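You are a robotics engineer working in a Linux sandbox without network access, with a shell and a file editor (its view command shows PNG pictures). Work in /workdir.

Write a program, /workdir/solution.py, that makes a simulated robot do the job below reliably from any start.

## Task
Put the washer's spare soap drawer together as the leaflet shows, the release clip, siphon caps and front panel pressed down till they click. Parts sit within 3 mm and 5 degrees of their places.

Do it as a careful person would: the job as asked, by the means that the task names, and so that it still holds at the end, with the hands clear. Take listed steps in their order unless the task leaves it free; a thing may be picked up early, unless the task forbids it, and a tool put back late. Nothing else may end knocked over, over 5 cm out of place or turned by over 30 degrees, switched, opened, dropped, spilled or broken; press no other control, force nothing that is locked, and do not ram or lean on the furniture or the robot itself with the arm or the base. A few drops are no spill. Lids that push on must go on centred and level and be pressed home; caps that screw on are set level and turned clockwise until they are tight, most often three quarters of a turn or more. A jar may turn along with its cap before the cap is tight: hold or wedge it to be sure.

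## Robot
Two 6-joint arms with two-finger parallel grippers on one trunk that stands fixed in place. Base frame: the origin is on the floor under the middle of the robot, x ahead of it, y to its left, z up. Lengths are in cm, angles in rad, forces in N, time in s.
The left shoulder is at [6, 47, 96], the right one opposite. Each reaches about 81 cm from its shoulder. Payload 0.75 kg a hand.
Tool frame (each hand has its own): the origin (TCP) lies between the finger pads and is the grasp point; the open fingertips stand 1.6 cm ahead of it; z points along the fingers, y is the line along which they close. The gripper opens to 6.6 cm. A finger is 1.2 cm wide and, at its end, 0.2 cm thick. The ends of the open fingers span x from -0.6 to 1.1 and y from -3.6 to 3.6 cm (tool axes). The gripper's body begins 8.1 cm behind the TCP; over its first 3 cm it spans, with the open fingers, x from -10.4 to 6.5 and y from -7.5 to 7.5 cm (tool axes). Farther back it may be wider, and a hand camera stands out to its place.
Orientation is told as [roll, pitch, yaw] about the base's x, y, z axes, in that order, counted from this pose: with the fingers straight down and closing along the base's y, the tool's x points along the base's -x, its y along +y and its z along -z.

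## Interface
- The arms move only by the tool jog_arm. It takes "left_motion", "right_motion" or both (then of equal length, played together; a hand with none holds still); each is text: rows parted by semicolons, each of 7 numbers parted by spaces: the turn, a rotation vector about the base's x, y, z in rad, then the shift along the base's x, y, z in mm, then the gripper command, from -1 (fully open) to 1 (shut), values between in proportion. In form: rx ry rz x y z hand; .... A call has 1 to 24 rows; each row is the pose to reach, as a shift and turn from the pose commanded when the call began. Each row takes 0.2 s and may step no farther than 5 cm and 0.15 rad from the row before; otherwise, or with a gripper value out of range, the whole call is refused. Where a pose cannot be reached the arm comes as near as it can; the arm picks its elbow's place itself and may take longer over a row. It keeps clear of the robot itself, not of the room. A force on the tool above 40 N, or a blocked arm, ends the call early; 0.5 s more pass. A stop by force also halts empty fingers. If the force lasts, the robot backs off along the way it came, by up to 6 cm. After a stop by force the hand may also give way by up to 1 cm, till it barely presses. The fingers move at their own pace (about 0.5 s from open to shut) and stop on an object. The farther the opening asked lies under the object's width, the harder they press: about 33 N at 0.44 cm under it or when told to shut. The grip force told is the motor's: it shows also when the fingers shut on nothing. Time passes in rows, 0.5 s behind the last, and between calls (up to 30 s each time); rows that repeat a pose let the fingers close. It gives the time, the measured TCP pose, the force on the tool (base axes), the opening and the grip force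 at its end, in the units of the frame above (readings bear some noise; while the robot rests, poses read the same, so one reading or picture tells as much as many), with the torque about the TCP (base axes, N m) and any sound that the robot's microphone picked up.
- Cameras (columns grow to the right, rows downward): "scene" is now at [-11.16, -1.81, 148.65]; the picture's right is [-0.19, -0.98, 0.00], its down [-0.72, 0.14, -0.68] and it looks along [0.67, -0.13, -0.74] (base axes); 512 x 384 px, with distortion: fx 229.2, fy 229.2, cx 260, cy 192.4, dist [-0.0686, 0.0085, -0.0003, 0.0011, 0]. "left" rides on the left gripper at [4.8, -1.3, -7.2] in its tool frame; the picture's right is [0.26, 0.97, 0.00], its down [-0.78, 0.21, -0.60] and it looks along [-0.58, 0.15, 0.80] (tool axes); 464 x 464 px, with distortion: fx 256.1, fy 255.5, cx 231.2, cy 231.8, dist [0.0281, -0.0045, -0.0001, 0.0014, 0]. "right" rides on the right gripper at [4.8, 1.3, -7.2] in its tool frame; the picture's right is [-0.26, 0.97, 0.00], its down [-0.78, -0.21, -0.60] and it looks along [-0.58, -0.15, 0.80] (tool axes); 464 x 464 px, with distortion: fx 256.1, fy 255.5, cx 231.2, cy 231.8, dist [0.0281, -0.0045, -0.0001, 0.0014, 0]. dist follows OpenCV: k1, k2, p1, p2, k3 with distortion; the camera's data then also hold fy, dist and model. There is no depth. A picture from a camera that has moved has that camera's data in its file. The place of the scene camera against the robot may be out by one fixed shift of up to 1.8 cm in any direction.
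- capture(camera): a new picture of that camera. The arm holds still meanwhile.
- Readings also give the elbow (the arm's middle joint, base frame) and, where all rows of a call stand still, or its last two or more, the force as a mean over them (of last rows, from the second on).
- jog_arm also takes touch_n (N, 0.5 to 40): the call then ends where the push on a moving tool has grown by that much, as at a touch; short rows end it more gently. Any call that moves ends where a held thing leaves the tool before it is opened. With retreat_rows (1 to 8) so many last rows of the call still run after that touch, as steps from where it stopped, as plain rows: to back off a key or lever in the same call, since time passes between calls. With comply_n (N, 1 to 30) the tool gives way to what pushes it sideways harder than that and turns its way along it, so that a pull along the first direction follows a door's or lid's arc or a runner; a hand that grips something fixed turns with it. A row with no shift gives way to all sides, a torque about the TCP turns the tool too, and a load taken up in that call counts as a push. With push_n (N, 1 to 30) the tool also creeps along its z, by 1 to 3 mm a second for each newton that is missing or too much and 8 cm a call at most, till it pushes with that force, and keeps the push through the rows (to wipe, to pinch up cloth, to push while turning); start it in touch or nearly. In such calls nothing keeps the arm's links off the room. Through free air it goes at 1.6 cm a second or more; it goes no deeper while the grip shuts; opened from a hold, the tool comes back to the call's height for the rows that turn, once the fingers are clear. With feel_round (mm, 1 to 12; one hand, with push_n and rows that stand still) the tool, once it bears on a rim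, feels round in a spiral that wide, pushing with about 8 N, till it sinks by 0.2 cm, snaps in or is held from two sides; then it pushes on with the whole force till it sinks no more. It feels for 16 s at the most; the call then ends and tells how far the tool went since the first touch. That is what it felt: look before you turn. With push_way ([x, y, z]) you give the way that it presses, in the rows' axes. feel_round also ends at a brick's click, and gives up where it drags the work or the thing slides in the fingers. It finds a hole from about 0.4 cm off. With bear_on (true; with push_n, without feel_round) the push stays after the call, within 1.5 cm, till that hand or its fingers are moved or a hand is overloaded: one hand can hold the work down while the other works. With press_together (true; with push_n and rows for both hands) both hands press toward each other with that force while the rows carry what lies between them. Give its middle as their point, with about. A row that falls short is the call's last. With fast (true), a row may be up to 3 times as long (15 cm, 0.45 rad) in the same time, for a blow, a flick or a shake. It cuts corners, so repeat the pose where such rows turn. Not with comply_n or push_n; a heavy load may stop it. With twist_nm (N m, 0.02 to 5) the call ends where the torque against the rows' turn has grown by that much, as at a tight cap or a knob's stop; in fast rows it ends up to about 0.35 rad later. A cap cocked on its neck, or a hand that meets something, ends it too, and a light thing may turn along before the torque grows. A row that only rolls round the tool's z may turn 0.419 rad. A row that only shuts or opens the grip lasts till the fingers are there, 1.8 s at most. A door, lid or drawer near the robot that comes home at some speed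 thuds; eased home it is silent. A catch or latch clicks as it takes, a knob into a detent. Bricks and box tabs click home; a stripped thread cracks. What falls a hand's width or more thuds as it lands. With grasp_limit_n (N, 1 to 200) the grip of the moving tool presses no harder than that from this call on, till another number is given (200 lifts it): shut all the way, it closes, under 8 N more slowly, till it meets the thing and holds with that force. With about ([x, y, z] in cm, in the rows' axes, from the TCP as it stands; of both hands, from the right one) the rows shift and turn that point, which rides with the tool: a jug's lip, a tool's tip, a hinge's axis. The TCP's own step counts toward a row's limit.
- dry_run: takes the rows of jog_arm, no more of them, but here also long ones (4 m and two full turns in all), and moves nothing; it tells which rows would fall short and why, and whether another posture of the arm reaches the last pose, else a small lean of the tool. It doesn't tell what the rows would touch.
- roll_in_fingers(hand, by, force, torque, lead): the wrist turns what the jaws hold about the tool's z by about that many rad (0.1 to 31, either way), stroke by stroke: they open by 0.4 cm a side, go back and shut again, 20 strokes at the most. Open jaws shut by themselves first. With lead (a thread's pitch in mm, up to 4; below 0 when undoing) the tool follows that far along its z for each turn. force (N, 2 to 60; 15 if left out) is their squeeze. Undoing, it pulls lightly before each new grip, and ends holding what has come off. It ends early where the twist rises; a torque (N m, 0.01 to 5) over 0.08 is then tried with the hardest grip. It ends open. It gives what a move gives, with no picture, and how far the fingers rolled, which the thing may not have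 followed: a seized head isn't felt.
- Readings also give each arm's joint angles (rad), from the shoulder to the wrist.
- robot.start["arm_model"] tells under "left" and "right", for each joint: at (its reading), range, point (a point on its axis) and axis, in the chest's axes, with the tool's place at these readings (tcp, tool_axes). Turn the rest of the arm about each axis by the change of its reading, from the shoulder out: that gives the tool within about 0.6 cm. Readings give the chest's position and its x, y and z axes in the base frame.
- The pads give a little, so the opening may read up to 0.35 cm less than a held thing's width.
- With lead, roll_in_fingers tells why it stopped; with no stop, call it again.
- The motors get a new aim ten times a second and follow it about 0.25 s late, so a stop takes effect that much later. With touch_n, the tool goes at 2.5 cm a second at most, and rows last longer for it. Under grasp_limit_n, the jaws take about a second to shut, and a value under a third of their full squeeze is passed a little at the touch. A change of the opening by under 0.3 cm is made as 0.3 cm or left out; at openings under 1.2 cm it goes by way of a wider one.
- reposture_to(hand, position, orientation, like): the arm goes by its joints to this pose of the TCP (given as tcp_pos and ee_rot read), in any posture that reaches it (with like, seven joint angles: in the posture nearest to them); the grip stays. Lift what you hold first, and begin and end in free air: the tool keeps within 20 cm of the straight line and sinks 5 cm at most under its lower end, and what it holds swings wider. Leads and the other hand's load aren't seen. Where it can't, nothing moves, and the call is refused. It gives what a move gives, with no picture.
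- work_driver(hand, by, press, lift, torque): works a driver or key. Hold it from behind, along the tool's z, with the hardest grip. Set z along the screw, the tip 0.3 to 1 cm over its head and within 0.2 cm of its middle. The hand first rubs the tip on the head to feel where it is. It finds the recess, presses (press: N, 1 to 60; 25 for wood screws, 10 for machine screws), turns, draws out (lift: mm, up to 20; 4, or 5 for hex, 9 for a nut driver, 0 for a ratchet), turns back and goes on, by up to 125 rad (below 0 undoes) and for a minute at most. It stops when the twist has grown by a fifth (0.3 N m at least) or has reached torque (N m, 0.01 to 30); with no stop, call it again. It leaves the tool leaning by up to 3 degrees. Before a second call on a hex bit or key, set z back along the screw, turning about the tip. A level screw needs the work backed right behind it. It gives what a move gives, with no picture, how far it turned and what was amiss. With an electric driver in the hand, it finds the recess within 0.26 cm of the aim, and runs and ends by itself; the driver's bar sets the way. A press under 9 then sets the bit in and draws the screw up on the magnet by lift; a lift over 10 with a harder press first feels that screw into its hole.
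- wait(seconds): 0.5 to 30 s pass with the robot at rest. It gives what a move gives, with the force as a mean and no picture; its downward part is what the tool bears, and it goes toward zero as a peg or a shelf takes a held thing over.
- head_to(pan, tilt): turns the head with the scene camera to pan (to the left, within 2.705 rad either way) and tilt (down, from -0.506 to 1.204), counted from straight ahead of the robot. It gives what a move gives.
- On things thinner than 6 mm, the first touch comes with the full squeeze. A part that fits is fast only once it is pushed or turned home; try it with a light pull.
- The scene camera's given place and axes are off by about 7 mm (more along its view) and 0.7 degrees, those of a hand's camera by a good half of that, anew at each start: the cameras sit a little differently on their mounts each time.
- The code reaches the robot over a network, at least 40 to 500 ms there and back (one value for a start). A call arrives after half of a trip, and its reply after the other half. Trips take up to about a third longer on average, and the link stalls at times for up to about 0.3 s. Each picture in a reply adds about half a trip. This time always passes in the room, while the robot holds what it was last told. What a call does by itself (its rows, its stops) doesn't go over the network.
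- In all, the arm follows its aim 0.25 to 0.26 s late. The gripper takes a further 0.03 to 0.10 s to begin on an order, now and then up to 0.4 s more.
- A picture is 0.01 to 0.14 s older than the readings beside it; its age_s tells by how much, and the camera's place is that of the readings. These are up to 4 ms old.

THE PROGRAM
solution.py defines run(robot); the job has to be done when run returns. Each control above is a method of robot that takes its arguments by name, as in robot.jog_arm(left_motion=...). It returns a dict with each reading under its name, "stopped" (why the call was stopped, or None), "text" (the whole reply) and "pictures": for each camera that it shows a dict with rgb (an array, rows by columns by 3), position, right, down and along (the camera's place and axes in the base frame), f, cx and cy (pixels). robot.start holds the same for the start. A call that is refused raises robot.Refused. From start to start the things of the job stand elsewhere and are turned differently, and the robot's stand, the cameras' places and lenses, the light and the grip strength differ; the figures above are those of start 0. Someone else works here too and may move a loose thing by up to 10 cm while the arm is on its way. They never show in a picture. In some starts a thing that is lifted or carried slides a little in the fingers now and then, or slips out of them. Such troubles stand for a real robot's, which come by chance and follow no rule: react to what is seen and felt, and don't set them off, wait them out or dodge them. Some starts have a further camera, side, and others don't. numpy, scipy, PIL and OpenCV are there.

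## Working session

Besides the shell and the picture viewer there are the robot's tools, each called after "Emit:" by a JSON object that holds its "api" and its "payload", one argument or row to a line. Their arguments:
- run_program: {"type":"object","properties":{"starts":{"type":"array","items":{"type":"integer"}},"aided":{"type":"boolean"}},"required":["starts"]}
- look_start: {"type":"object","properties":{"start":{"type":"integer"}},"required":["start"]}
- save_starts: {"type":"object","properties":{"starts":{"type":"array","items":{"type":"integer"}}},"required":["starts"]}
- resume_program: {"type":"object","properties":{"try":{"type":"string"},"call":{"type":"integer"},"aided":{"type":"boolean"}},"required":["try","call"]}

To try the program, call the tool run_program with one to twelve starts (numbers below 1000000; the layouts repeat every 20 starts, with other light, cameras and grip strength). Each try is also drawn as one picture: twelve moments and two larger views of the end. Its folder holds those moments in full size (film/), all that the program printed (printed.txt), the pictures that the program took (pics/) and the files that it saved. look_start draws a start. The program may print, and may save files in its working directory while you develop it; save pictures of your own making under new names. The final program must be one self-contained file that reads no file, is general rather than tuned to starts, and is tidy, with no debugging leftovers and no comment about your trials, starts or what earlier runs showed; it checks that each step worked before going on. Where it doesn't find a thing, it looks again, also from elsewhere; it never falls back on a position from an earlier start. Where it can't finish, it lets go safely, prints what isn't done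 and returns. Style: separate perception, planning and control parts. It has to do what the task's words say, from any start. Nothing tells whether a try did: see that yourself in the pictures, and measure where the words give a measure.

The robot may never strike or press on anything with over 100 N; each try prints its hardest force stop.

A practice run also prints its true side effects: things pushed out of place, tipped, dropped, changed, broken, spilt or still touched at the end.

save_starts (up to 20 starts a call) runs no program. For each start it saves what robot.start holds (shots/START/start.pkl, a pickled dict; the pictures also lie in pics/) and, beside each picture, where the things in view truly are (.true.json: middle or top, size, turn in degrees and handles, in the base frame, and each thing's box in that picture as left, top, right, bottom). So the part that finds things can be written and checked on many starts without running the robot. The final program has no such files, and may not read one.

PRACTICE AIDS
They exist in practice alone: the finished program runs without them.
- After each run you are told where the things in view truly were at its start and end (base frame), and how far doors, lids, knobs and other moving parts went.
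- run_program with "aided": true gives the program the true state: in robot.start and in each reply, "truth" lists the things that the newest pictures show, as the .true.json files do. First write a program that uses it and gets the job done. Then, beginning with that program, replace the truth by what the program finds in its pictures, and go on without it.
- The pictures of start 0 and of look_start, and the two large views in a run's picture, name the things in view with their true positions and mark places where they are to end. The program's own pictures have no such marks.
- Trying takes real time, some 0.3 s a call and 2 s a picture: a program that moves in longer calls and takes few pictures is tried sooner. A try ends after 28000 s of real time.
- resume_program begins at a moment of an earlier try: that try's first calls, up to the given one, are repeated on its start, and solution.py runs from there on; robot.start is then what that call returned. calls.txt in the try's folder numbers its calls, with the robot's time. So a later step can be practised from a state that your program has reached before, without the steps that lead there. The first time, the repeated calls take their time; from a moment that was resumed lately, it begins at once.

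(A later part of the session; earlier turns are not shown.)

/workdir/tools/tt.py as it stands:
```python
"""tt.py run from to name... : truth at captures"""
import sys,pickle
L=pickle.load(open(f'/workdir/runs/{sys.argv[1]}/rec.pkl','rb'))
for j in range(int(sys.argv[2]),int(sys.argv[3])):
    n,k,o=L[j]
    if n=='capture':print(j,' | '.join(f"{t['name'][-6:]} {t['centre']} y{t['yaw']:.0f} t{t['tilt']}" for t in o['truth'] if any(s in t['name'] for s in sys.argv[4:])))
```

Emit:
{"api": "run_program", "payload": {
  "starts": [188,192,193,194,195,196,197,198,199,200,201,202],
  "aided": true
}}

```text
start 188: the program ran to its end; ended at 810 s after 424 calls; force stops 0; side effects: none; picture: runs/029_start188/film.png
truly, at the start (base frame, cm): soap drawer body middle [57.0, 1.9, 76.4], turned -99.0 degrees; softener insert middle [53.9, 20.6, 75.9], turned -75.0 degrees; bleach insert middle [44.9, -18.6, 75.9], turned -166.0 degrees; liquid detergent gate middle [32.5, 14.4, 76.8], turned 88.0 degrees; siphon cap middle [55.0, -13.9, 76.4], turned 0.0 degrees; siphon cap middle [57.9, -20.1, 76.4], turned -33.0 degrees; release clip middle [60.0, -15.2, 75.1], turned 142.0 degrees; drawer front panel middle [39.4, -0.5, 75.2], turned 89.0 degrees; almond nougat box middle [40.0, 30.0, 75.3], turned -88.0 degrees; olive soap box middle [39.0, 38.8, 75.7], turned -88.0 degrees; saffron tin middle [54.5, 30.5, 75.2], turned -95.0 degrees; sewing kit tin middle [53.0, 39.0, 75.2], turned -92.0 degrees
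truly, at the end (base frame, cm): soap drawer body middle [44.9, 7.6, 76.4], turned -100.0 degrees; softener insert middle [39.9, 7.2, 76.9], turned -100.0 degrees; bleach insert middle [37.9, 2.8, 76.9], turned -100.0 degrees; liquid detergent gate middle [49.1, 11.6, 77.2], turned 80.0 degrees; siphon cap middle [42.2, 6.8, 78.0], turned 46.0 degrees; siphon cap middle [39.0, 2.6, 78.0], turned 4.0 degrees; release clip middle [50.9, 5.2, 77.7], turned 79.0 degrees; drawer front panel middle [34.2, 9.6, 77.7], turned -100.0 degrees; olive soap box middle [39.0, 38.8, 75.7], turned -88.0 degrees; almond nougat box middle [40.0, 30.0, 75.3], turned -88.0 degrees; brown parcel carton back bottom flap middle [36.6, 57.5, 75.2], turned to 0.0 degrees (shut 90.0, open 0.0); sewing kit tin middle [53.0, 39.0, 75.2], turned -92.0 degrees; brown parcel carton back wall middle [46.0, 57.5, 75.2], turned to 178.0 degrees (shut 90.0, open 0.0); saffron tin middle [54.5, 30.5, 75.2], turned -95.0 degrees
truly, parts that move: brown parcel carton right top flap turns from 90 (shut) to 0 (open) degrees: -0 at the start, -0 to -0 on the way, -0 at the end; brown parcel carton back wall turns from 90 (shut) to 0 (open) degrees: 178 at the start, 178 to 178 on the way, 178 at the end; brown parcel carton back top flap turns from 90 (shut) to 0 (open) degrees: 0 at the start, 0 to 0 on the way, 0 at the end; brown parcel carton back bottom flap turns from 90 (shut) to 0 (open) degrees: 0 at the start, 0 to 0 on the way, 0 at the end; brown parcel carton right wall turns from 90 (shut) to 0 (open) degrees: 2 at the start, 2 to 2 on the way, 2 at the end; brown parcel carton right bottom flap turns from 90 (shut) to 0 (open) degrees: -0 at the start, -0 to -0 on the way, -0 at the end
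detergent gate: stopped in row 5 (right hand): the held thing left the tool; the commanded pose is now the measured one
The drawer is put together.
calls 425 pics 78 cpu 124

start 192: the program ran to its end; ended at 681 s after 386 calls; force stops 0; side effects: none; picture: runs/029_start192/film.png
truly, at the start (base frame, cm): soap drawer body middle [50.6, 11.7, 76.4], turned -89.0 degrees; softener insert middle [32.9, 29.2, 75.9], turned -12.0 degrees; bleach insert middle [33.0, -7.0, 75.9], turned 110.0 degrees; liquid detergent gate middle [49.7, 28.1, 76.8], turned -107.0 degrees; siphon cap middle [43.9, -6.4, 74.9], turned 47.0 degrees; siphon cap middle [50.1, -7.3, 76.4], turned 10.0 degrees; release clip middle [60.2, -6.3, 75.1], turned -155.0 degrees; drawer front panel middle [34.5, 7.7, 77.6], turned -79.0 degrees; almond nougat box middle [35.0, 40.0, 75.3], turned -88.0 degrees
truly, at the end (base frame, cm): soap drawer body middle [49.7, 12.9, 76.4], turned -91.0 degrees; softener insert middle [44.8, 11.7, 76.9], turned -91.0 degrees; bleach insert middle [43.6, 7.1, 76.9], turned -91.0 degrees; liquid detergent gate middle [53.2, 17.5, 77.2], turned -91.0 degrees; siphon cap middle [44.7, 7.0, 78.0], turned 27.0 degrees; siphon cap middle [47.2, 11.7, 78.0], turned -19.0 degrees; release clip middle [56.0, 11.4, 77.7], turned 89.0 degrees; drawer front panel middle [38.8, 13.1, 77.7], turned -91.0 degrees; almond nougat box middle [35.0, 40.0, 75.3], turned -88.0 degrees; olive soap box middle [34.0, 48.8, 75.7], turned -88.0 degrees; saffron tin middle [49.5, 40.5, 75.2], turned -95.0 degrees; sewing kit tin middle [48.0, 49.0, 75.2], turned -92.0 degrees; brown parcel carton back bottom flap middle [31.6, 67.5, 75.2],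 turned to 0.0 degrees (shut 90.0, open 0.0); brown parcel carton back wall middle [41.0, 67.5, 75.2], turned to 178.0 degrees (shut 90.0, open 0.0)
truly, parts that move: brown parcel carton right top flap turns from 90 (shut) to 0 (open) degrees: -0 at the start, -0 to -0 on the way, -0 at the end; brown parcel carton right wall turns from 90 (shut) to 0 (open) degrees: 2 at the start, 2 to 2 on the way, 2 at the end; brown parcel carton back top flap turns from 90 (shut) to 0 (open) degrees: 0 at the start, 0 to 0 on the way, 0 at the end; brown parcel carton back wall turns from 90 (shut) to 0 (open) degrees: 178 at the start, 178 to 178 on the way, 178 at the end; brown parcel carton back bottom flap turns from 90 (shut) to 0 (open) degrees: 0 at the start, 0 to 0 on the way, 0 at the end; brown parcel carton right bottom flap turns from 90 (shut) to 0 (open) degrees: -0 at the start, -0 to -0 on the way, -0 at the end
The drawer is put together.
calls 387 pics 69 cpu 84

start 193: the program ran to its end; ended at 709 s after 407 calls; force stops 0; side effects: none; picture: runs/029_start193/film.png
truly, at the start (base frame, cm): soap drawer body middle [50.1, 3.1, 76.4], turned -92.0 degrees; softener insert middle [25.4, 9.7, 75.9], turned 173.0 degrees; bleach insert middle [36.4, -12.7, 75.9], turned -97.0 degrees; liquid detergent gate middle [44.9, 21.1, 76.8], turned -15.0 degrees; siphon cap middle [44.0, -12.6, 76.4], turned -14.0 degrees; siphon cap middle [50.9, -12.5, 76.4], turned -11.0 degrees; release clip middle [56.8, -12.3, 75.1], turned 127.0 degrees; drawer front panel middle [32.5, 4.0, 77.6], turned -83.0 degrees; almond nougat box middle [35.0, 35.0, 75.3], turned -88.0 degrees; saffron tin middle [49.5, 35.5, 75.2], turned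 -95.0 degrees; soap drawer leaflet middle [75.1, 10.8, 87.3], turned -90.0 degrees; olive soap box middle [34.0, 43.8, 75.7], turned -88.0 degrees
truly, at the end (base frame, cm): soap drawer body middle [49.3, 3.3, 76.4], turned -93.0 degrees; softener insert middle [44.4, 2.1, 76.9], turned -93.0 degrees; bleach insert middle [43.0, -2.5, 76.9], turned -92.0 degrees; liquid detergent gate middle [52.8, 7.9, 77.2], turned 87.0 degrees; siphon cap middle [44.1, -2.6, 78.0], turned -17.0 degrees; siphon cap middle [46.7, 2.0, 78.0], turned -15.0 degrees; release clip middle [55.6, 1.7, 77.7], turned 87.0 degrees; drawer front panel middle [38.4, 3.7, 77.7], turned -92.0 degrees; olive soap box middle [34.0, 43.8, 75.7], turned -88.0 degrees; almond nougat box middle [35.0, 35.0, 75.3], turned -88.0 degrees; sewing kit tin middle [48.0, 44.0, 75.2], turned -92.0 degrees; saffron tin middle [49.5, 35.5, 75.2], turned -95.0 degrees; brown parcel carton back bottom flap middle [31.6, 62.5, 75.2], turned to 0.0 degrees (shut 90.0, open 0.0); brown parcel carton back wall middle [41.0, 62.5, 75.2], turned to 178.0 degrees (shut 90.0, open 0.0); brown parcel carton back top flap middle [50.4, 62.5, 75.2], turned to 0.0 degrees (shut 90.0, open 0.0)
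truly, parts that move: brown parcel carton right wall turns from 90 (shut) to 0 (open) degrees: 2 at the start, 2 to 2 on the way, 2 at the end; brown parcel carton back wall turns from 90 (shut) to 0 (open) degrees: 178 at the start, 178 to 178 on the way, 178 at the end; brown parcel carton back top flap turns from 90 (shut) to 0 (open) degrees: 0 at the start, 0 to 0 on the way, 0 at the end; brown parcel carton back bottom flap turns from 90 (shut) to 0 (open) degrees: 0 at the start, 0 to 0 on the way, 0 at the end; brown parcel carton right top flap turns from 90 (shut) to 0 (open) degrees: -0 at the start, -0 to -0 on the way, -0 at the end
softener insert: the softener insert is no longer there
The drawer is put together.
calls 408 pics 78 cpu 87

start 194: the program ran to its end; ended at 626 s after 336 calls; force stops 0; side effects: none; picture: runs/029_start194/film.png
truly, at the start (base frame, cm): soap drawer body middle [48.3, -0.2, 76.4], turned -104.0 degrees; softener insert middle [30.8, 19.0, 75.9], turned -96.0 degrees; bleach insert middle [35.2, -18.2, 75.9], turned -43.0 degrees; liquid detergent gate middle [61.0, 16.8, 76.8], turned -126.0 degrees; siphon cap middle [44.4, -17.6, 76.4], turned 22.0 degrees; siphon cap middle [51.7, -21.4, 76.4], turned 11.0 degrees; release clip middle [55.9, -16.9, 75.1], turned 167.0 degrees; drawer front panel middle [30.5, -3.1, 77.6], turned -72.0 degrees; almond nougat box middle [35.0, 30.0, 75.3], turned -88.0 degrees
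truly, at the end (base frame, cm): soap drawer body middle [47.8, -0.7, 76.4], turned -103.0 degrees; softener insert middle [42.8, -1.0, 76.9], turned -103.0 degrees; liquid detergent gate middle [52.1, 3.2, 77.2], turned -103.0 degrees; siphon cap middle [45.1, -1.5, 78.0], turned 26.0 degrees; release clip middle [53.7, -3.3, 77.7], turned -102.0 degrees; drawer front panel middle [37.2, 1.7, 77.7], turned -103.0 degrees; olive soap box middle [34.0, 38.8, 75.7], turned -88.0 degrees; almond nougat box middle [35.0, 30.0, 75.3], turned -88.0 degrees; sewing kit tin middle [48.0, 39.0, 75.2], turned -92.0 degrees; saffron tin middle [49.5, 30.5, 75.2], turned -95.0 degrees
truly, parts that move: brown parcel carton right top flap turns from 90 (shut) to 0 (open) degrees: -0 at the start, -0 to -0 on the way, -0 at the end; brown parcel carton right wall turns from 90 (shut) to 0 (open) degrees: 2 at the start, 2 to 2 on the way, 2 at the end; brown parcel carton back wall turns from 90 (shut) to 0 (open) degrees: 178 at the start, 178 to 178 on the way, 178 at the end; brown parcel carton back bottom flap turns from 90 (shut) to 0 (open) degrees: 0 at the start, 0 to 0 on the way, 0 at the end; brown parcel carton back top flap turns from 90 (shut) to 0 (open) degrees: 0 at the start, 0 to 0 on the way, 0 at the end
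The drawer is put together.
calls 337 pics 66 cpu 78

start 195: the program ran to its end; ended at 890 s after 454 calls; force stops 0; side effects: none; picture: runs/029_start195/film.png
truly, at the start (base frame, cm): soap drawer body middle [50.2, 17.5, 76.4], turned -90.0 degrees; softener insert middle [26.8, 21.4, 75.9], turned 18.0 degrees; bleach insert middle [39.6, -4.8, 75.9], turned 82.0 degrees; liquid detergent gate middle [43.5, 35.5, 76.8], turned -116.0 degrees; siphon cap middle [48.1, 3.7, 76.4], turned -31.0 degrees; siphon cap middle [53.4, 2.2, 74.9], turned -68.0 degrees; release clip middle [60.4, 4.5, 75.1], turned 152.0 degrees; drawer front panel middle [34.4, 12.3, 75.2], turned 87.0 degrees; saffron tin middle [49.5, 45.5, 75.2], turned -95.0 degrees; almond nougat box middle [35.0, 45.0, 75.3], turned -88.0 degrees; sewing kit tin middle [48.0, 54.0, 75.2], turned -92.0 degrees; soap drawer leaflet middle [75.8, 19.8, 87.3], turned -92.0 degrees; olive soap box middle [34.0, 53.8, 75.7], turned -88.0 degrees
truly, at the end (base frame, cm): soap drawer body middle [50.0, 23.1, 76.4], turned -89.0 degrees; softener insert middle [45.3, 21.7, 76.9], turned -89.0 degrees; bleach insert middle [44.1, 17.0, 76.9], turned -89.0 degrees; liquid detergent gate middle [53.3, 27.9, 77.2], turned -89.0 degrees; siphon cap middle [47.6, 21.7, 78.0], turned -165.0 degrees; siphon cap middle [45.3, 17.1, 78.0], turned -5.0 degrees; release clip middle [56.4, 21.9, 77.7], turned 90.0 degrees; drawer front panel middle [39.1, 22.9, 77.7], turned -89.0 degrees; almond nougat box middle [35.0, 45.0, 75.3], turned -88.0 degrees; olive soap box middle [34.0, 53.8, 75.7], turned -88.0 degrees; saffron tin middle [49.5, 45.5, 75.2], turned -95.0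 degrees; sewing kit tin middle [48.0, 54.0, 75.2], turned -92.0 degrees
truly, parts that move: brown parcel carton right top flap turns from 90 (shut) to 0 (open) degrees: -0 at the start, -0 to -0 on the way, -0 at the end; brown parcel carton right wall turns from 90 (shut) to 0 (open) degrees: 2 at the start, 2 to 2 on the way, 2 at the end; brown parcel carton right bottom flap turns from 90 (shut) to 0 (open) degrees: -0 at the start, -0 to -0 on the way, -0 at the end; brown parcel carton back top flap turns from 90 (shut) to 0 (open) degrees: 0 at the start, 0 to 0 on the way, 0 at the end; brown parcel carton back wall turns from 90 (shut) to 0 (open) degrees: 178 at the start, 178 to 178 on the way, 178 at the end; brown parcel carton back bottom flap turns from 90 (shut) to 0 (open) degrees: 0 at the start, 0 to 0 on the way, 0 at the end
front panel: the front panel is no longer there
The drawer is put together.
calls 455 pics 80 cpu 101

start 196: the program ran to its end; ended at 699 s after 327 calls; force stops 0; side effects: none; picture: runs/029_start196/film.png
truly, at the start (base frame, cm): soap drawer body middle [48.3, 6.8, 76.4], turned -99.0 degrees; softener insert middle [39.8, 25.8, 75.9], turned 17.0 degrees; bleach insert middle [33.2, -12.6, 75.9], turned 120.0 degrees; liquid detergent gate middle [29.6, 27.3, 76.8], turned 48.0 degrees; siphon cap middle [47.0, -8.6, 76.4], turned 16.0 degrees; siphon cap middle [60.2, -15.3, 76.4], turned -8.0 degrees; release clip middle [52.5, -8.3, 75.1], turned -126.0 degrees; drawer front panel middle [28.9, 7.2, 77.6], turned -92.0 degrees; almond nougat box middle [35.0, 35.0, 75.3], turned -88.0 degrees; saffron tin middle [49.5, 35.5, 75.2], turned -95.0 degrees; olive soap box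 middle [34.0, 43.8, 75.7], turned -88.0 degrees; soap drawer leaflet middle [74.0, 10.5, 87.3], turned -96.0 degrees; sewing kit tin middle [48.0, 44.0, 75.2], turned -92.0 degrees
truly, at the end (base frame, cm): soap drawer body middle [47.8, 6.6, 76.4], turned -99.0 degrees; softener insert middle [42.8, 6.0, 76.9], turned -99.0 degrees; bleach insert middle [40.9, 1.6, 76.9], turned -99.0 degrees; liquid detergent gate middle [51.8, 10.7, 77.2], turned -99.0 degrees; siphon cap middle [42.1, 1.4, 78.0], turned 7.0 degrees; siphon cap middle [45.1, 5.6, 78.0], turned -2.0 degrees; release clip middle [53.8, 4.4, 77.7], turned -98.0 degrees; drawer front panel middle [37.0, 8.3, 77.7], turned -99.0 degrees; olive soap box middle [34.0, 43.8, 75.7], turned -88.0 degrees; almond nougat box middle [35.0, 35.0, 75.3], turned -88.0 degrees; sewing kit tin middle [48.0, 44.0, 75.2], turned -92.0 degrees; saffron tin middle [49.5, 35.5, 75.2], turned -95.0 degrees; brown parcel carton back bottom flap middle [31.6, 62.5, 75.2], turned to 0.0 degrees (shut 90.0, open 0.0); brown parcel carton right wall middle [41.0, 59.0, 74.5], turned to 2.0 degrees (shut 90.0, open 0.0); brown parcel carton back wall middle [41.0, 62.5, 75.2], turned to 178.0 degrees (shut 90.0, open 0.0); brown parcel carton back top flap middle [50.4, 62.5, 75.2], turned to 0.0 degrees (shut 90.0, open 0.0)
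truly, parts that move: brown parcel carton back top flap turns from 90 (shut) to 0 (open) degrees: 0 at the start, 0 to 0 on the way, 0 at the end; brown parcel carton back wall turns from 90 (shut) to 0 (open) degrees: 178 at the start, 178 to 178 on the way, 178 at the end; brown parcel carton right top flap turns from 90 (shut) to 0 (open) degrees: -0 at the start, -0 to -0 on the way, -0 at the end; brown parcel carton right wall turns from 90 (shut) to 0 (open) degrees: 2 at the start, 2 to 2 on the way, 2 at the end; brown parcel carton back bottom flap turns from 90 (shut) to 0 (open) degrees: 0 at the start, 0 to 0 on the way, 0 at the end; brown parcel carton right bottom flap turns from 90 (shut) to 0 (open) degrees: -0 at the start, -0 to -0 on the way, -0 at the end
The drawer is put together.
calls 328 pics 64 cpu 74

start 197: the program ran to its end; ended at 755 s after 415 calls; force stops 0; side effects: none; picture: runs/029_start197/film.png
truly, at the start (base frame, cm): soap drawer body middle [53.3, -4.9, 76.4], turned -93.0 degrees; softener insert middle [34.6, 15.0, 75.9], turned -52.0 degrees; bleach insert middle [39.2, -20.8, 75.9], turned -84.0 degrees; liquid detergent gate middle [54.3, 11.7, 76.8], turned 20.0 degrees; siphon cap middle [50.3, -17.6, 76.4], turned -3.0 degrees; siphon cap middle [48.3, -25.0, 76.4], turned -22.0 degrees; release clip middle [55.3, -20.6, 75.1], turned 105.0 degrees; drawer front panel middle [32.4, -6.8, 75.2], turned 81.0 degrees; almond nougat box middle [35.0, 25.0, 75.3], turned -88.0 degrees; saffron tin middle [49.5, 25.5, 75.2], turned -95.0 degrees; olive soap box middle [34.0, 33.8, 75.7], turned -88.0 degrees
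truly, at the end (base frame, cm): soap drawer body middle [50.2, -5.0, 76.4], turned -105.0 degrees; softener insert middle [45.2, -5.1, 76.9], turned -105.0 degrees; bleach insert middle [42.8, -9.3, 76.9], turned -105.0 degrees; liquid detergent gate middle [54.6, -1.3, 77.2], turned -105.0 degrees; siphon cap middle [47.5, -5.7, 78.0], turned 12.0 degrees; siphon cap middle [44.0, -9.6, 78.0], turned -8.0 degrees; release clip middle [55.9, -7.9, 77.7], turned 75.0 degrees; drawer front panel middle [39.6, -2.2, 77.7], turned -105.0 degrees; olive soap box middle [34.0, 33.8, 75.7], turned -88.0 degrees; brown parcel carton back bottom flap middle [31.6, 52.5, 75.2], turned to 0.0 degrees (shut 90.0, open 0.0); almond nougat box middle [35.0, 25.0, 75.3], turned -88.0 degrees; brown parcel carton back wall middle [41.0, 52.5, 75.2], turned to 178.0 degrees (shut 90.0, open 0.0); sewing kit tin middle [48.0, 34.0, 75.2], turned -92.0 degrees; saffron tin middle [49.5, 25.5, 75.2], turned -95.0 degrees; brown parcel carton back top flap middle [50.4, 52.5, 75.2], turned to 0.0 degrees (shut 90.0, open 0.0); brown parcel carton front bottom flap middle [31.6, 69.5, 74.2], turned to 0.0 degrees (shut 90.0, open 0.0)
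truly, parts that move: brown parcel carton right top flap turns from 90 (shut) to 0 (open) degrees: -0 at the start, -0 to -0 on the way, -0 at the end; brown parcel carton right wall turns from 90 (shut) to 0 (open) degrees: 2 at the start, 2 to 2 on the way, 2 at the end; brown parcel carton back top flap turns from 90 (shut) to 0 (open) degrees: 0 at the start, 0 to 0 on the way, 0 at the end; brown parcel carton back bottom flap turns from 90 (shut) to 0 (open) degrees: 0 at the start, 0 to 0 on the way, 0 at the end; brown parcel carton back wall turns from 90 (shut) to 0 (open) degrees: 178 at the start, 178 to 178 on the way, 178 at the end; brown parcel carton front bottom flap turns from 90 (shut) to 0 (open) degrees: 0 at the start, 0 to 0 on the way, 0 at the end; brown parcel carton right bottom flap turns from 90 (shut) to 0 (open) degrees: -0 at the start, -0 to -0 on the way, -0 at the end
front panel: stopped in row 5 (right hand): the held thing left the tool; the commanded pose is now the measured one
The drawer is put together.
calls 416 pics 78 cpu 96

start 198: the program ran to its end; ended at 740 s after 417 calls; force stops 0; side effects: none; picture: runs/029_start198/film.png
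truly, at the start (base frame, cm): soap drawer body middle [56.7, 0.4, 76.4], turned -100.0 degrees; softener insert middle [45.6, 21.2, 75.9], turned -94.0 degrees; bleach insert middle [39.3, -9.6, 75.9], turned -116.0 degrees; liquid detergent gate middle [57.8, 21.9, 76.8], turned 111.0 degrees; siphon cap middle [46.3, -12.5, 76.4], turned 12.0 degrees; siphon cap middle [47.1, -17.4, 76.4], turned 26.0 degrees; release clip middle [60.7, -17.5, 75.1], turned -96.0 degrees; drawer front panel middle [35.3, 5.5, 75.2], turned 72.0 degrees; almond nougat box middle [40.0, 30.0, 75.3], turned -88.0 degrees; olive soap box middle [39.0, 38.8, 75.7], turned -88.0 degrees; saffron tin middle [54.5, 30.5, 75.2], turned -95.0 degrees; sewing kit tin middle [53.0, 39.0, 75.2], turned -92.0 degrees
truly, at the end (base frame, cm): soap drawer body middle [53.4, -0.7, 76.4], turned -122.0 degrees; softener insert middle [48.6, 0.8, 76.9], turned -122.0 degrees; bleach insert middle [45.0, -2.7, 76.9], turned -122.0 degrees; liquid detergent gate middle [58.7, 1.6, 77.2], turned 58.0 degrees; siphon cap middle [46.0, -3.3, 78.0], turned -5.0 degrees; siphon cap middle [50.6, -0.4, 78.0], turned -79.0 degrees; release clip middle [58.1, -5.1, 77.7], turned -121.0 degrees; drawer front panel middle [44.1, 5.1, 77.7], turned -122.0 degrees; olive soap box middle [39.0, 38.8, 75.7], turned -88.0 degrees; almond nougat box middle [40.0, 30.0, 75.3], turned -88.0 degrees; brown parcel carton back bottom flap middle [36.6, 57.5, 75.2], turned to 0.0 degrees (shut 90.0, open 0.0); sewing kit tin middle [53.0, 39.0, 75.2], turned -92.0 degrees; brown parcel carton back wall middle [46.0, 57.5, 75.2], turned to 178.0 degrees (shut 90.0, open 0.0); saffron tin middle [54.5, 30.5, 75.2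], turned -95.0 degrees
truly, parts that move: brown parcel carton right top flap turns from 90 (shut) to 0 (open) degrees: -0 at the start, -0 to -0 on the way, -0 at the end; brown parcel carton right wall turns from 90 (shut) to 0 (open) degrees: 2 at the start, 2 to 2 on the way, 2 at the end; brown parcel carton right bottom flap turns from 90 (shut) to 0 (open) degrees: -0 at the start, -0 to -0 on the way, -0 at the end; brown parcel carton back top flap turns from 90 (shut) to 0 (open) degrees: 0 at the start, 0 to 0 on the way, 0 at the end; brown parcel carton back wall turns from 90 (shut) to 0 (open) degrees: 178 at the start, 178 to 178 on the way, 178 at the end; brown parcel carton back bottom flap turns from 90 (shut) to 0 (open) degrees: 0 at the start, 0 to 0 on the way, 0 at the end
front panel: stopped in row 6 (left hand): the held thing left the tool; the commanded pose is now the measured one
The drawer is put together.
calls 418 pics 80 cpu 102

start 199: the program ran to its end; ended at 367 s after 149 calls; force stops 0; side effects: soap catch is still touched; picture: runs/029_start199/film.png
truly, at the start (base frame, cm): soap drawer body middle [50.2, 6.6, 76.4], turned 0.0 degrees; softener insert middle [33.1, 19.2, 75.9], turned 139.0 degrees; bleach insert middle [34.7, -14.4, 75.9], turned 170.0 degrees; liquid detergent gate middle [47.8, 24.2, 76.8], turned 170.0 degrees; siphon cap middle [43.1, -7.0, 76.4], turned -15.0 degrees; siphon cap middle [46.4, -13.4, 74.9], turned 75.0 degrees; release clip middle [58.5, -14.4, 75.1], turned -120.0 degrees; drawer front panel middle [30.4, 1.4, 75.2], turned 105.0 degrees; almond nougat box middle [35.0, 35.0, 75.3], turned -88.0 degrees; saffron tin middle [49.5, 35.5,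 75.2], turned -95.0 degrees; olive soap box middle [34.0, 43.8, 75.7], turned -88.0 degrees; soap drawer leaflet middle [74.9, 14.5, 87.3], turned -85.0 degrees
truly, at the end (base frame, cm): soap drawer body middle [50.2, 6.7, 76.4], turned 0.0 degrees; softener insert middle [33.1, 19.2, 75.9], turned 139.0 degrees; bleach insert middle [34.7, -14.4, 75.9], turned 170.0 degrees; liquid detergent gate middle [45.4, 10.1, 77.2], turned 0.0 degrees; siphon cap middle [43.1, -7.0, 76.4], turned -15.0 degrees; siphon cap middle [46.4, -13.4, 74.9], turned 75.0 degrees; release clip middle [25.9, 38.8, 101.9], turned -4.0 degrees; drawer front panel middle [30.4, 1.4, 75.2], turned 105.0 degrees; olive soap box middle [34.0, 43.8, 75.7], turned -88.0 degrees; almond nougat box middle [35.0, 35.0, 75.3], turned -88.0 degrees; brown parcel carton right bottom flap middle [32.0, 59.0, 74.5], turned to -0.0 degrees (shut 90.0, open 0.0); sewing kit tin middle [48.0, 44.0, 75.2], turned -92.0 degrees; saffron tin middle [49.5, 35.5, 75.2], turned -95.0 degrees; brown parcel carton back bottom flap middle [31.6, 62.5, 75.2], turned to 0.0 degrees (shut 90.0, open 0.0); brown parcel carton back wall middle [41.0, 62.5, 75.2], turned to 178.0 degrees (shut 90.0, open 0.0); brown parcel carton back top flap middle [50.4, 62.5, 75.2], turned to 0.0 degrees (shut 90.0, open 0.0)
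truly, parts that move: brown parcel carton right bottom flap turns from 90 (shut) to 0 (open) degrees: -0 at the start, -0 to -0 on the way, -0 at the end; brown parcel carton back bottom flap turns from 90 (shut) to 0 (open) degrees: 0 at the start, 0 to 0 on the way, 0 at the end; brown parcel carton back wall turns from 90 (shut) to 0 (open) degrees: 178 at the start, 178 to 178 on the way, 178 at the end; brown parcel carton right top flap turns from 90 (shut) to 0 (open) degrees: -0 at the start, -0 to -0 on the way, -0 at the end; brown parcel carton right wall turns from 90 (shut) to 0 (open) degrees: 2 at the start, 2 to 2 on the way, 2 at the end; brown parcel carton back top flap turns from 90 (shut) to 0 (open) degrees: 0 at the start, 0 to 0 on the way, 0 at the end
release clip: the release clip is not seen in the fingers
release clip: the release clip is not seen in the fingers
release clip: the release clip is not seen in the fingers
release clip: the release clip is not seen in the fingers
release clip: the release clip is not seen in the fingers
release clip: the release clip is not seen in the fingers
release clip: the release clip is not seen in the fingers
release clip: the release clip is not seen in the fingers
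release clip: the release clip is not seen in the fingers
release clip: the release clip is not seen in the fingers
release clip: the release clip is not seen in the fingers
Stopping: the release clip could not be put in.
Not done, or not made sure of: release clip, softener insert, bleach insert, softener's siphon cap, bleach's siphon cap, front panel.
calls 150 pics 38 cpu 62

start 200: the program ran to its end; ended at 888 s after 473 calls; force stops 0; side effects: none; picture: runs/029_start200/film.png
truly, at the start (base frame, cm): soap drawer body middle [48.7, 5.2, 76.4], turned -88.0 degrees; softener insert middle [30.8, 21.6, 75.9], turned 63.0 degrees; bleach insert middle [36.9, -14.0, 75.9], turned 108.0 degrees; liquid detergent gate middle [53.0, 20.1, 76.8], turned 124.0 degrees; siphon cap middle [39.1, -6.9, 76.4], turned -20.0 degrees; siphon cap middle [52.9, -10.0, 74.9], turned 0.0 degrees; release clip middle [58.7, -15.0, 75.1], turned -35.0 degrees; drawer front panel middle [30.5, 1.1, 77.6], turned -89.0 degrees; almond nougat box middle [35.0, 35.0, 75.3], turned -88.0 degrees; saffron tin middle [49.5, 35.5, 75.2], turned -95.0 degrees; olive soap box middle [34.0, 43.8, 75.7], turned -88.0 degrees; soap drawer leaflet middle [76.0, 7.3, 87.3], turned -92.0 degrees
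truly, at the end (base frame, cm): soap drawer body middle [48.5, 5.1, 76.4], turned -88.0 degrees; softener insert middle [43.7, 3.7, 76.9], turned -88.0 degrees; bleach insert middle [42.6, -1.1, 76.9], turned -88.0 degrees; liquid detergent gate middle [51.7, 10.0, 77.2], turned 92.0 degrees; siphon cap middle [46.1, 3.8, 78.0], turned -3.0 degrees; siphon cap middle [43.8, -1.1, 78.0], turned -68.0 degrees; release clip middle [54.9, 4.1, 77.7], turned 92.0 degrees; drawer front panel middle [37.6, 4.8, 77.7], turned -88.0 degrees; olive soap box middle [34.0, 43.8, 75.7], turned -88.0 degrees; almond nougat box middle [35.0, 35.0, 75.3], turned -88.0 degrees; sewing kit tin middle [48.0, 44.0, 75.2], turned -92.0 degrees; saffron tin middle [49.5, 35.5, 75.2], turned -95.0 degrees; brown parcel carton back bottom flap middle [31.6, 62.5, 75.2], turned to 0.0 degrees (shut 90.0, open 0.0); brown parcel carton back wall middle [41.0, 62.5, 75.2], turned to 178.0 degrees (shut 90.0, open 0.0); brown parcel carton right top flap middle [50.0, 59.0, 74.5], turned to -0.0 degrees (shut 90.0, open 0.0); brown parcel carton back top flap middle [50.4, 62.5, 75.2], turned to 0.0 degrees (shut 90.0, open 0.0)
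truly, parts that move: brown parcel carton right top flap turns from 90 (shut) to 0 (open) degrees: -0 at the start, -0 to -0 on the way, -0 at the end; brown parcel carton back wall turns from 90 (shut) to 0 (open) degrees: 178 at the start, 178 to 178 on the way, 178 at the end; brown parcel carton back top flap turns from 90 (shut) to 0 (open) degrees: 0 at the start, 0 to 0 on the way, 0 at the end; brown parcel carton back bottom flap turns from 90 (shut) to 0 (open) degrees: 0 at the start, 0 to 0 on the way, 0 at the end; brown parcel carton right wall turns from 90 (shut) to 0 (open) degrees: 2 at the start, 2 to 2 on the way, 2 at the end
front panel: the front panel does not go in
front panel: things stand otherwise at the front panel
The drawer is put together.
calls 474 pics 87 cpu 100

start 201: the program ran to its end; ended at 887 s after 487 calls; force stops 0; side effects: none; picture: runs/029_start201/film.png
truly, at the start (base frame, cm): soap drawer body middle [55.5, 11.8, 76.4], turned 3.0 degrees; softener insert middle [39.9, 22.4, 75.9], turned -43.0 degrees; bleach insert middle [34.4, -12.5, 75.9], turned -84.0 degrees; liquid detergent gate middle [40.5, 8.9, 76.8], turned 106.0 degrees; siphon cap middle [43.0, -11.8, 74.9], turned -105.0 degrees; siphon cap middle [53.6, -14.2, 74.9], turned -100.0 degrees; release clip middle [50.5, -3.2, 75.1], turned 90.0 degrees; drawer front panel middle [31.1, 3.4, 75.2], turned 89.0 degrees; almond nougat box middle [35.0, 35.0, 75.3], turned -88.0 degrees; saffron tin middle [49.5, 35.5, 75.2], turned -95.0 degrees; olive soap box middle [34.0, 43.8, 75.7], turned -88.0 degrees; sewing kit tin middle [48.0, 44.0, 75.2], turned -92.0 degrees; soap drawer leaflet middle [76.4, 6.0, 87.3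], turned -90.0 degrees
truly, at the end (base frame, cm): soap drawer body middle [53.4, 14.8, 76.4], turned -8.0 degrees; softener insert middle [54.0, 9.9, 76.9], turned -8.0 degrees; bleach insert middle [58.5, 8.1, 76.9], turned -8.0 degrees; liquid detergent gate middle [49.2, 18.8, 77.2], turned 171.0 degrees; siphon cap middle [54.3, 12.3, 78.0], turned -53.0 degrees; siphon cap middle [58.7, 9.2, 78.0], turned -64.0 degrees; release clip middle [55.6, 20.9, 77.7], turned 171.0 degrees; drawer front panel middle [51.8, 4.0, 77.7], turned -8.0 degrees; olive soap box middle [34.0, 43.8, 75.7], turned -88.0 degrees; almond nougat box middle [35.0, 35.0, 75.3], turned -88.0 degrees; sewing kit tin middle [48.0, 44.0, 75.2], turned -92.0 degrees; saffron tin middle [49.5, 35.5, 75.2], turned -95.0 degrees; brown parcel carton back bottom flap middle [31.6, 62.5, 75.2], turned to 0.0 degrees (shut 90.0, open 0.0); brown parcel carton back wall middle [41.0, 62.5, 75.2], turned to 178.0 degrees (shut 90.0, open 0.0); brown parcel carton right top flap middle [50.0, 59.0, 74.5], turned to -0.0 degrees (shut 90.0, open 0.0); brown parcel carton back top flap middle [50.4, 62.5, 75.2], turned to 0.0 degrees (shut 90.0, open 0.0)
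truly, parts that move: brown parcel carton right top flap turns from 90 (shut) to 0 (open) degrees: -0 at the start, -0 to -0 on the way, -0 at the end; brown parcel carton right wall turns from 90 (shut) to 0 (open) degrees: 2 at the start, 2 to 2 on the way, 2 at the end; brown parcel carton back top flap turns from 90 (shut) to 0 (open) degrees: 0 at the start, 0 to 0 on the way, 0 at the end; brown parcel carton back wall turns from 90 (shut) to 0 (open) degrees: 178 at the start, 178 to 178 on the way, 178 at the end; brown parcel carton back bottom flap turns from 90 (shut) to 0 (open) degrees: 0 at the start, 0 to 0 on the way, 0 at the end
release clip: the release clip is no longer there
The drawer is put together.
calls 488 pics 86 cpu 101

start 202: the program ran to its end; ended at 609 s after 343 calls; force stops 0; side effects: none; picture: runs/029_start202/film.png
truly, at the start (base frame, cm): soap drawer body middle [48.6, 6.2, 76.4], turned -81.0 degrees; softener insert middle [31.7, 23.1, 75.9], turned 158.0 degrees; bleach insert middle [26.8, -0.8, 75.9], turned 44.0 degrees; liquid detergent gate middle [35.3, -9.5, 76.8], turned 49.0 degrees; siphon cap middle [45.8, -9.5, 74.9], turned -147.0 degrees; siphon cap middle [59.4, -6.7, 76.4], turned 32.0 degrees; release clip middle [54.9, -11.9, 75.1], turned -143.0 degrees; drawer front panel middle [33.5, 6.8, 77.6], turned -90.0 degrees; almond nougat box middle [35.0, 35.0, 75.3], turned -88.0 degrees; saffron tin middle [49.5, 35.5, 75.2], turned -95.0 degrees; olive soap box middle [34.0, 43.8, 75.7], turned -88.0 degrees; sewing kit tin middle [48.0, 44.0, 75.2], turned -92.0 degrees
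truly, at the end (base frame, cm): soap drawer body middle [47.9, 6.3, 76.4], turned -82.0 degrees; softener insert middle [43.4, 4.2, 76.9], turned -82.0 degrees; bleach insert middle [42.9, -0.6, 76.9], turned -82.0 degrees; liquid detergent gate middle [50.6, 11.4, 77.2], turned 99.0 degrees; siphon cap middle [44.0, -0.5, 78.0], turned -54.0 degrees; siphon cap middle [45.7, 4.5, 78.0], turned 43.0 degrees; release clip middle [54.4, 5.9, 77.7], turned -81.0 degrees; drawer front panel middle [37.2, 4.7, 77.7], turned -81.0 degrees; olive soap box middle [34.0, 43.8, 75.7], turned -88.0 degrees; almond nougat box middle [35.0, 35.0, 75.3], turned -88.0 degrees; sewing kit tin middle [48.0, 44.0, 75.2], turned -92.0 degrees; saffron tin middle [49.5, 35.5, 75.2], turned -95.0 degrees
truly, parts that move: brown parcel carton right top flap turns from 90 (shut) to 0 (open) degrees: -0 at the start, -0 to -0 on the way, -0 at the end; brown parcel carton back top flap turns from 90 (shut) to 0 (open) degrees: 0 at the start, 0 to 0 on the way, 0 at the end; brown parcel carton back bottom flap turns from 90 (shut) to 0 (open) degrees: 0 at the start, 0 to 0 on the way, 0 at the end; brown parcel carton right wall turns from 90 (shut) to 0 (open) degrees: 2 at the start, 2 to 2 on the way, 2 at the end; brown parcel carton back wall turns from 90 (shut) to 0 (open) degrees: 178 at the start, 178 to 178 on the way, 178 at the end; brown parcel carton right bottom flap turns from 90 (shut) to 0 (open) degrees: -0 at the start, -0 to -0 on the way, -0 at the end
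The drawer is put together.
calls 344 pics 67 cpu 87
```

```bash
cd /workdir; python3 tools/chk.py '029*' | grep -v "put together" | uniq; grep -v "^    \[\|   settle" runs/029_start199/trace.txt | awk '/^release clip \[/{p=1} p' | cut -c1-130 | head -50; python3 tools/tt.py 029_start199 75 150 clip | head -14
```

```text
029_start188 t 809.7 worst 0.11 ok snaps 4 thud 0 blocked 0 tips 0 stops 2
      slide drawer body [-12.   6.] 0.0
      !! detergent gate: stopped in row 5 (right hand): the held thing left the tool; the commanded pose is now the measured one
      slide drawer body [-12.   6.] 0.0
029_start192 t 680.7 worst 0.09 ok snaps 4 thud 0 blocked 0 tips 0 stops 0
029_start193 t 709.3 worst 0.17 ok snaps 4 thud 0 blocked 0 tips 0 stops 0
      !! softener insert: the softener insert is no longer there
029_start194 t 626.0 worst 0.12 ok snaps 4 thud 0 blocked 0 tips 0 stops 0
029_start195 t 890.2 worst 0.09 ok snaps 4 thud 0 blocked 0 tips 0 stops 0
      slide drawer body [0. 6.] 0.0
      !! front panel: the front panel is no longer there
029_start196 t 699.0 worst 0.13 ok snaps 4 thud 0 blocked 0 tips 0 stops 0
029_start197 t 755.3 worst 0.10 ok snaps 4 thud 0 blocked 0 tips 0 stops 2
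      slide drawer body [-3.  0.] 12.0
      !! front panel: stopped in row 5 (right hand): the held thing left the tool; the commanded pose is now the measured one
029_start198 t 739.6 worst 0.16 ok snaps 4 thud 0 blocked 0 tips 0 stops 2
      slide drawer body [-3.  -1.5] 24.0
      !! front panel: stopped in row 6 (left hand): the held thing left the tool; the commanded pose is now the measured one
029_start199 t 367.1 worst 26.29 BAD {'elease clip0': array([12.,  4., 76.]), 'ener insert0': array([25.3,  0. , 41. ]), 'each insert0': array([26.3,  0. , 10. ]), 'siphon cap0': array([14.1,  0. ,  0. ]), 'siphon cap1': array([15.9,  0. ,  0. ]), 'front panel0': array([20.7, 95. , 75. ])} snaps 0 thud 0 blocked 0 tips 0 stops 0
      !! release clip: the release clip is not seen in the fingers
      !! Stopping: the release clip could not be put in.
      !! Not done, or not made sure of: release clip, softener insert, bleach insert, softener's siphon cap, bleach's siphon cap, front panel.
029_start200 t 887.8 worst 0.11 ok snaps 4 thud 0 blocked 4 tips 0 stops 0
      !! front panel: the front panel does not go in
      !! front panel: things stand otherwise at the front panel
029_start201 t 886.5 worst 0.12 ok snaps 4 thud 0 blocked 0 tips 1 stops 0
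      slide drawer body [-1.5  3. ] 12.0
      !! release clip: the release clip is no longer there
029_start202 t 608.5 worst 0.19 ok snaps 4 thud 0 blocked 0 tips 0 stops 0
release clip [('r', 20, 3.2), ('r', 20, 3.2), ('l', 20, 3.2), ('l', 20, 3.2)] t 237.0
# 85 pic
  confirm 0.79 1.07 347 [ 0.07 -0.    0.03]
  grasp [-0.08 -0.08  0.08] opening 3.15 3.2
# 94 pic
  taken 0.7 [0.17 0.17 0.04]
# 98 pic
  held 0.78 6 7 [0.01 0.   0.15] [-0.36 -0.31 -0.18]
  down [-0.03  0.01  0.15]
release clip [('l', 20, 3.2), ('l', 20, 3.2)] t 293.5
# 111 pic
  confirm 0.68 0.96 349 [-0.   -0.04  0.04]
  grasp [ 0.06  0.02 -0.07] opening 3.15 3.2
# 121 pic
  taken 0.66 [ 0.06 -0.14  0.05]
# 125 pic
  SLID 0.23 -1 3 [ 0.03  0.01 -0.37] [0.33 1.63 0.1 ]
!! release clip: the release clip is not seen in the fingers
# 127 pic
  SLID 0.21 -1 2 [ 0.03 -0.   -1.5 ] [-0.18  0.33 -0.34]
!! release clip: the release clip is not seen in the fingers
# 129 pic
  SLID 0.21 -1 2 [ 0.04  0.   -1.51] [-0.23  0.15 -0.26]
!! release clip: the release clip is not seen in the fingers
# 131 pic
  SLID 0.21 -1 2 [ 0.03  0.   -1.5 ] [-0.28  0.2  -0.17]
!! release clip: the release clip is not seen in the fingers
# 133 pic
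  SLID 0.22 -1 2 [ 0.04  0.   -1.5 ] [-0.29  0.17 -0.19]
!! release clip: the release clip is not seen in the fingers
# 135 pic
  SLID 0.21 -1 2 [ 0.04 -0.   -1.5 ] [-0.08  0.01 -0.27]
!! release clip: the release clip is not seen in the fingers
# 137 pic
  SLID 0.21 -1 2 [ 0.03  0.   -1.5 ] [-0.19  0.11 -0.41]
!! release clip: the release clip is not seen in the fingers
# 139 pic
  SLID 0.23 -1 2 [ 0.04  0.01 -1.49] [-0.22 -0.13 -0.16]
!! release clip: the release clip is not seen in the fingers
# 141 pic
  SLID 0.23 -1 2 [ 0.05 -0.01 -1.51] [-0.45  0.59 -0.29]
!! release clip: the release clip is not seen in the fingers
# 143 pic
  SLID 0.22 -1 2 [ 0.04  0.01 -1.5 ] [-0.2   0.15 -0.32]
!! release clip: the release clip is not seen in the fingers
# 145 pic
  SLID 0.22 -1 2 [ 0.04  0.   -1.51] [-0.29  0.46 -0.2 ]
!! release clip: the release clip is not seen in the fingers
!! Stopping: the release clip could not be put in.
# 147 pic
76 e clip [58.5, -14.4, 75.1] y-120 t0
81 e clip [58.5, -14.4, 75.1] y-120 t0
85 e clip [58.5, -14.4, 75.1] y-120 t0
94 e clip [58.7, -14.3, 75.2] y-120 t1
98 e clip [26.0, -12.7, 78.8] y75 t1
111 e clip [26.0, -12.7, 75.1] y75 t0
121 e clip [26.1, -12.9, 75.1] y75 t0
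125 e clip [51.8, 13.1, 80.7] y179 t4
127 e clip [50.8, 24.8, 77.9] y-76 t5
129 e clip [50.8, 24.8, 77.9] y-75 t5
131 e clip [50.8, 24.7, 78.1] y-75 t5
133 e clip [51.0, 24.7, 78.2] y-76 t5
135 e clip [51.1, 24.8, 78.2] y-76 t5
137 e clip [50.9, 24.9, 78.0] y-76 t5
```

```bash
cd /workdir && OMP_NUM_THREADS=1 python3 tools/seeb.py 029_start199 111 121 125 127 2>&1 | tail -3; cat tools/held.py; grep -n "FINGER_SECTIONS" -A12 src/e_hand.py | head -60
```

```text
replay: End('end at 129')
"""held.py run... : for each track_held, stayed/slid support and error of both against truth (relative to the body)"""
import sys;sys.path.insert(0,'/workdir/tools')
from rp import *
NAME={'detergent gate':'liquid detergent gate','front panel':'drawer front panel'}
def patch(ns):
    E=ns['Eyes'];f=E.track_held;fs=ns['fit_shape'];carry=ns['carry']
    def th(s,part,view,held):
        out=f(s,part,view,held);fk=ns['fake']
        T=fk.log[fk.i][2].get('truth') or []
        body=next((t for j in range(fk.i,0,-1) if isinstance(fk.log[j][2],dict) for t in fk.log[j][2].get('truth') or [] if t['name']=='soap drawer body'),None)
        off=np.array(body['centre'])-s.world.body.middle*(1,1,0)-(0,0,s.world.table+2.4)
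        off[:2]=np.array(body['centre'][:2])-s.world.body.pose[:2,3]
        c=[np.array(t['centre'])-off for t in T if t['name']==NAME.get(part.name,part.name)]
        if c and out is not None:
            mid=part.kind.shape.middle
            a=carry(view.tool@held,mid);b=carry(view.tool@out,mid);c=min(c,key=lambda c:np.linalg.norm(c-a))
            L=ns['last']
            if L[0].strip()=='SLID' or np.linalg.norm(b-c)>0.3:print(fk.i,part.name[:8],L[:4],'before',a-c,'after',b-c,'z %.1f'%(c[2]-s.world.table))
        return out
    E.track_held=th
    def TR(*a):
        if a[0].strip() in('held','SLID'):ns['last']=a
    ns['TRACE']=TR
for r in sys.argv[1:]:
    print('==',r);replay(r,patch)
12:FINGER_SECTIONS = np.array([(1.75, -0.22, 0.79, 0.0, 0.26), (-3.0, -1.9, 1.75, 0.45, 2.25),
13-                            (-4.2, -2.4, 2.3, 0.55, 4.2), (-6.0, -3.0, 3.3, 0.7, 4.2)])
14-
15-
16-def finger_corners(opening, side):
17-    """Corners of a finger's cross-sections in the tool frame."""
18-    return np.array([[(x, side * (y + opening / 2), z) for x in (x0, x1) for y in (y0, y1)]
19:                     for z, x0, x1, y0, y1 in FINGER_SECTIONS])
20-
21-
22-def finger_mask(view, mount, opening):
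23-    mask = np.zeros((view.height, view.width), np.uint8)
24-    for side in (-1, 1):
25-        corners = finger_corners(opening, side)
26-        for near, far in zip(corners, corners[1:]):
27-            points = np.concatenate([near + share * (far - near) for share in np.linspace(0, 1, 6)])
28-            outline = cv2.convexHull(np.round(view.pixels(carry(inverse(mount), points))).astype(np.int32))
29-            cv2.fillConvexPoly(mask, outline, 1)
30-    return cv2.dilate(mask, cv2.getStructuringElement(cv2.MORPH_ELLIPSE, (9, 9))) > 0
31-
```

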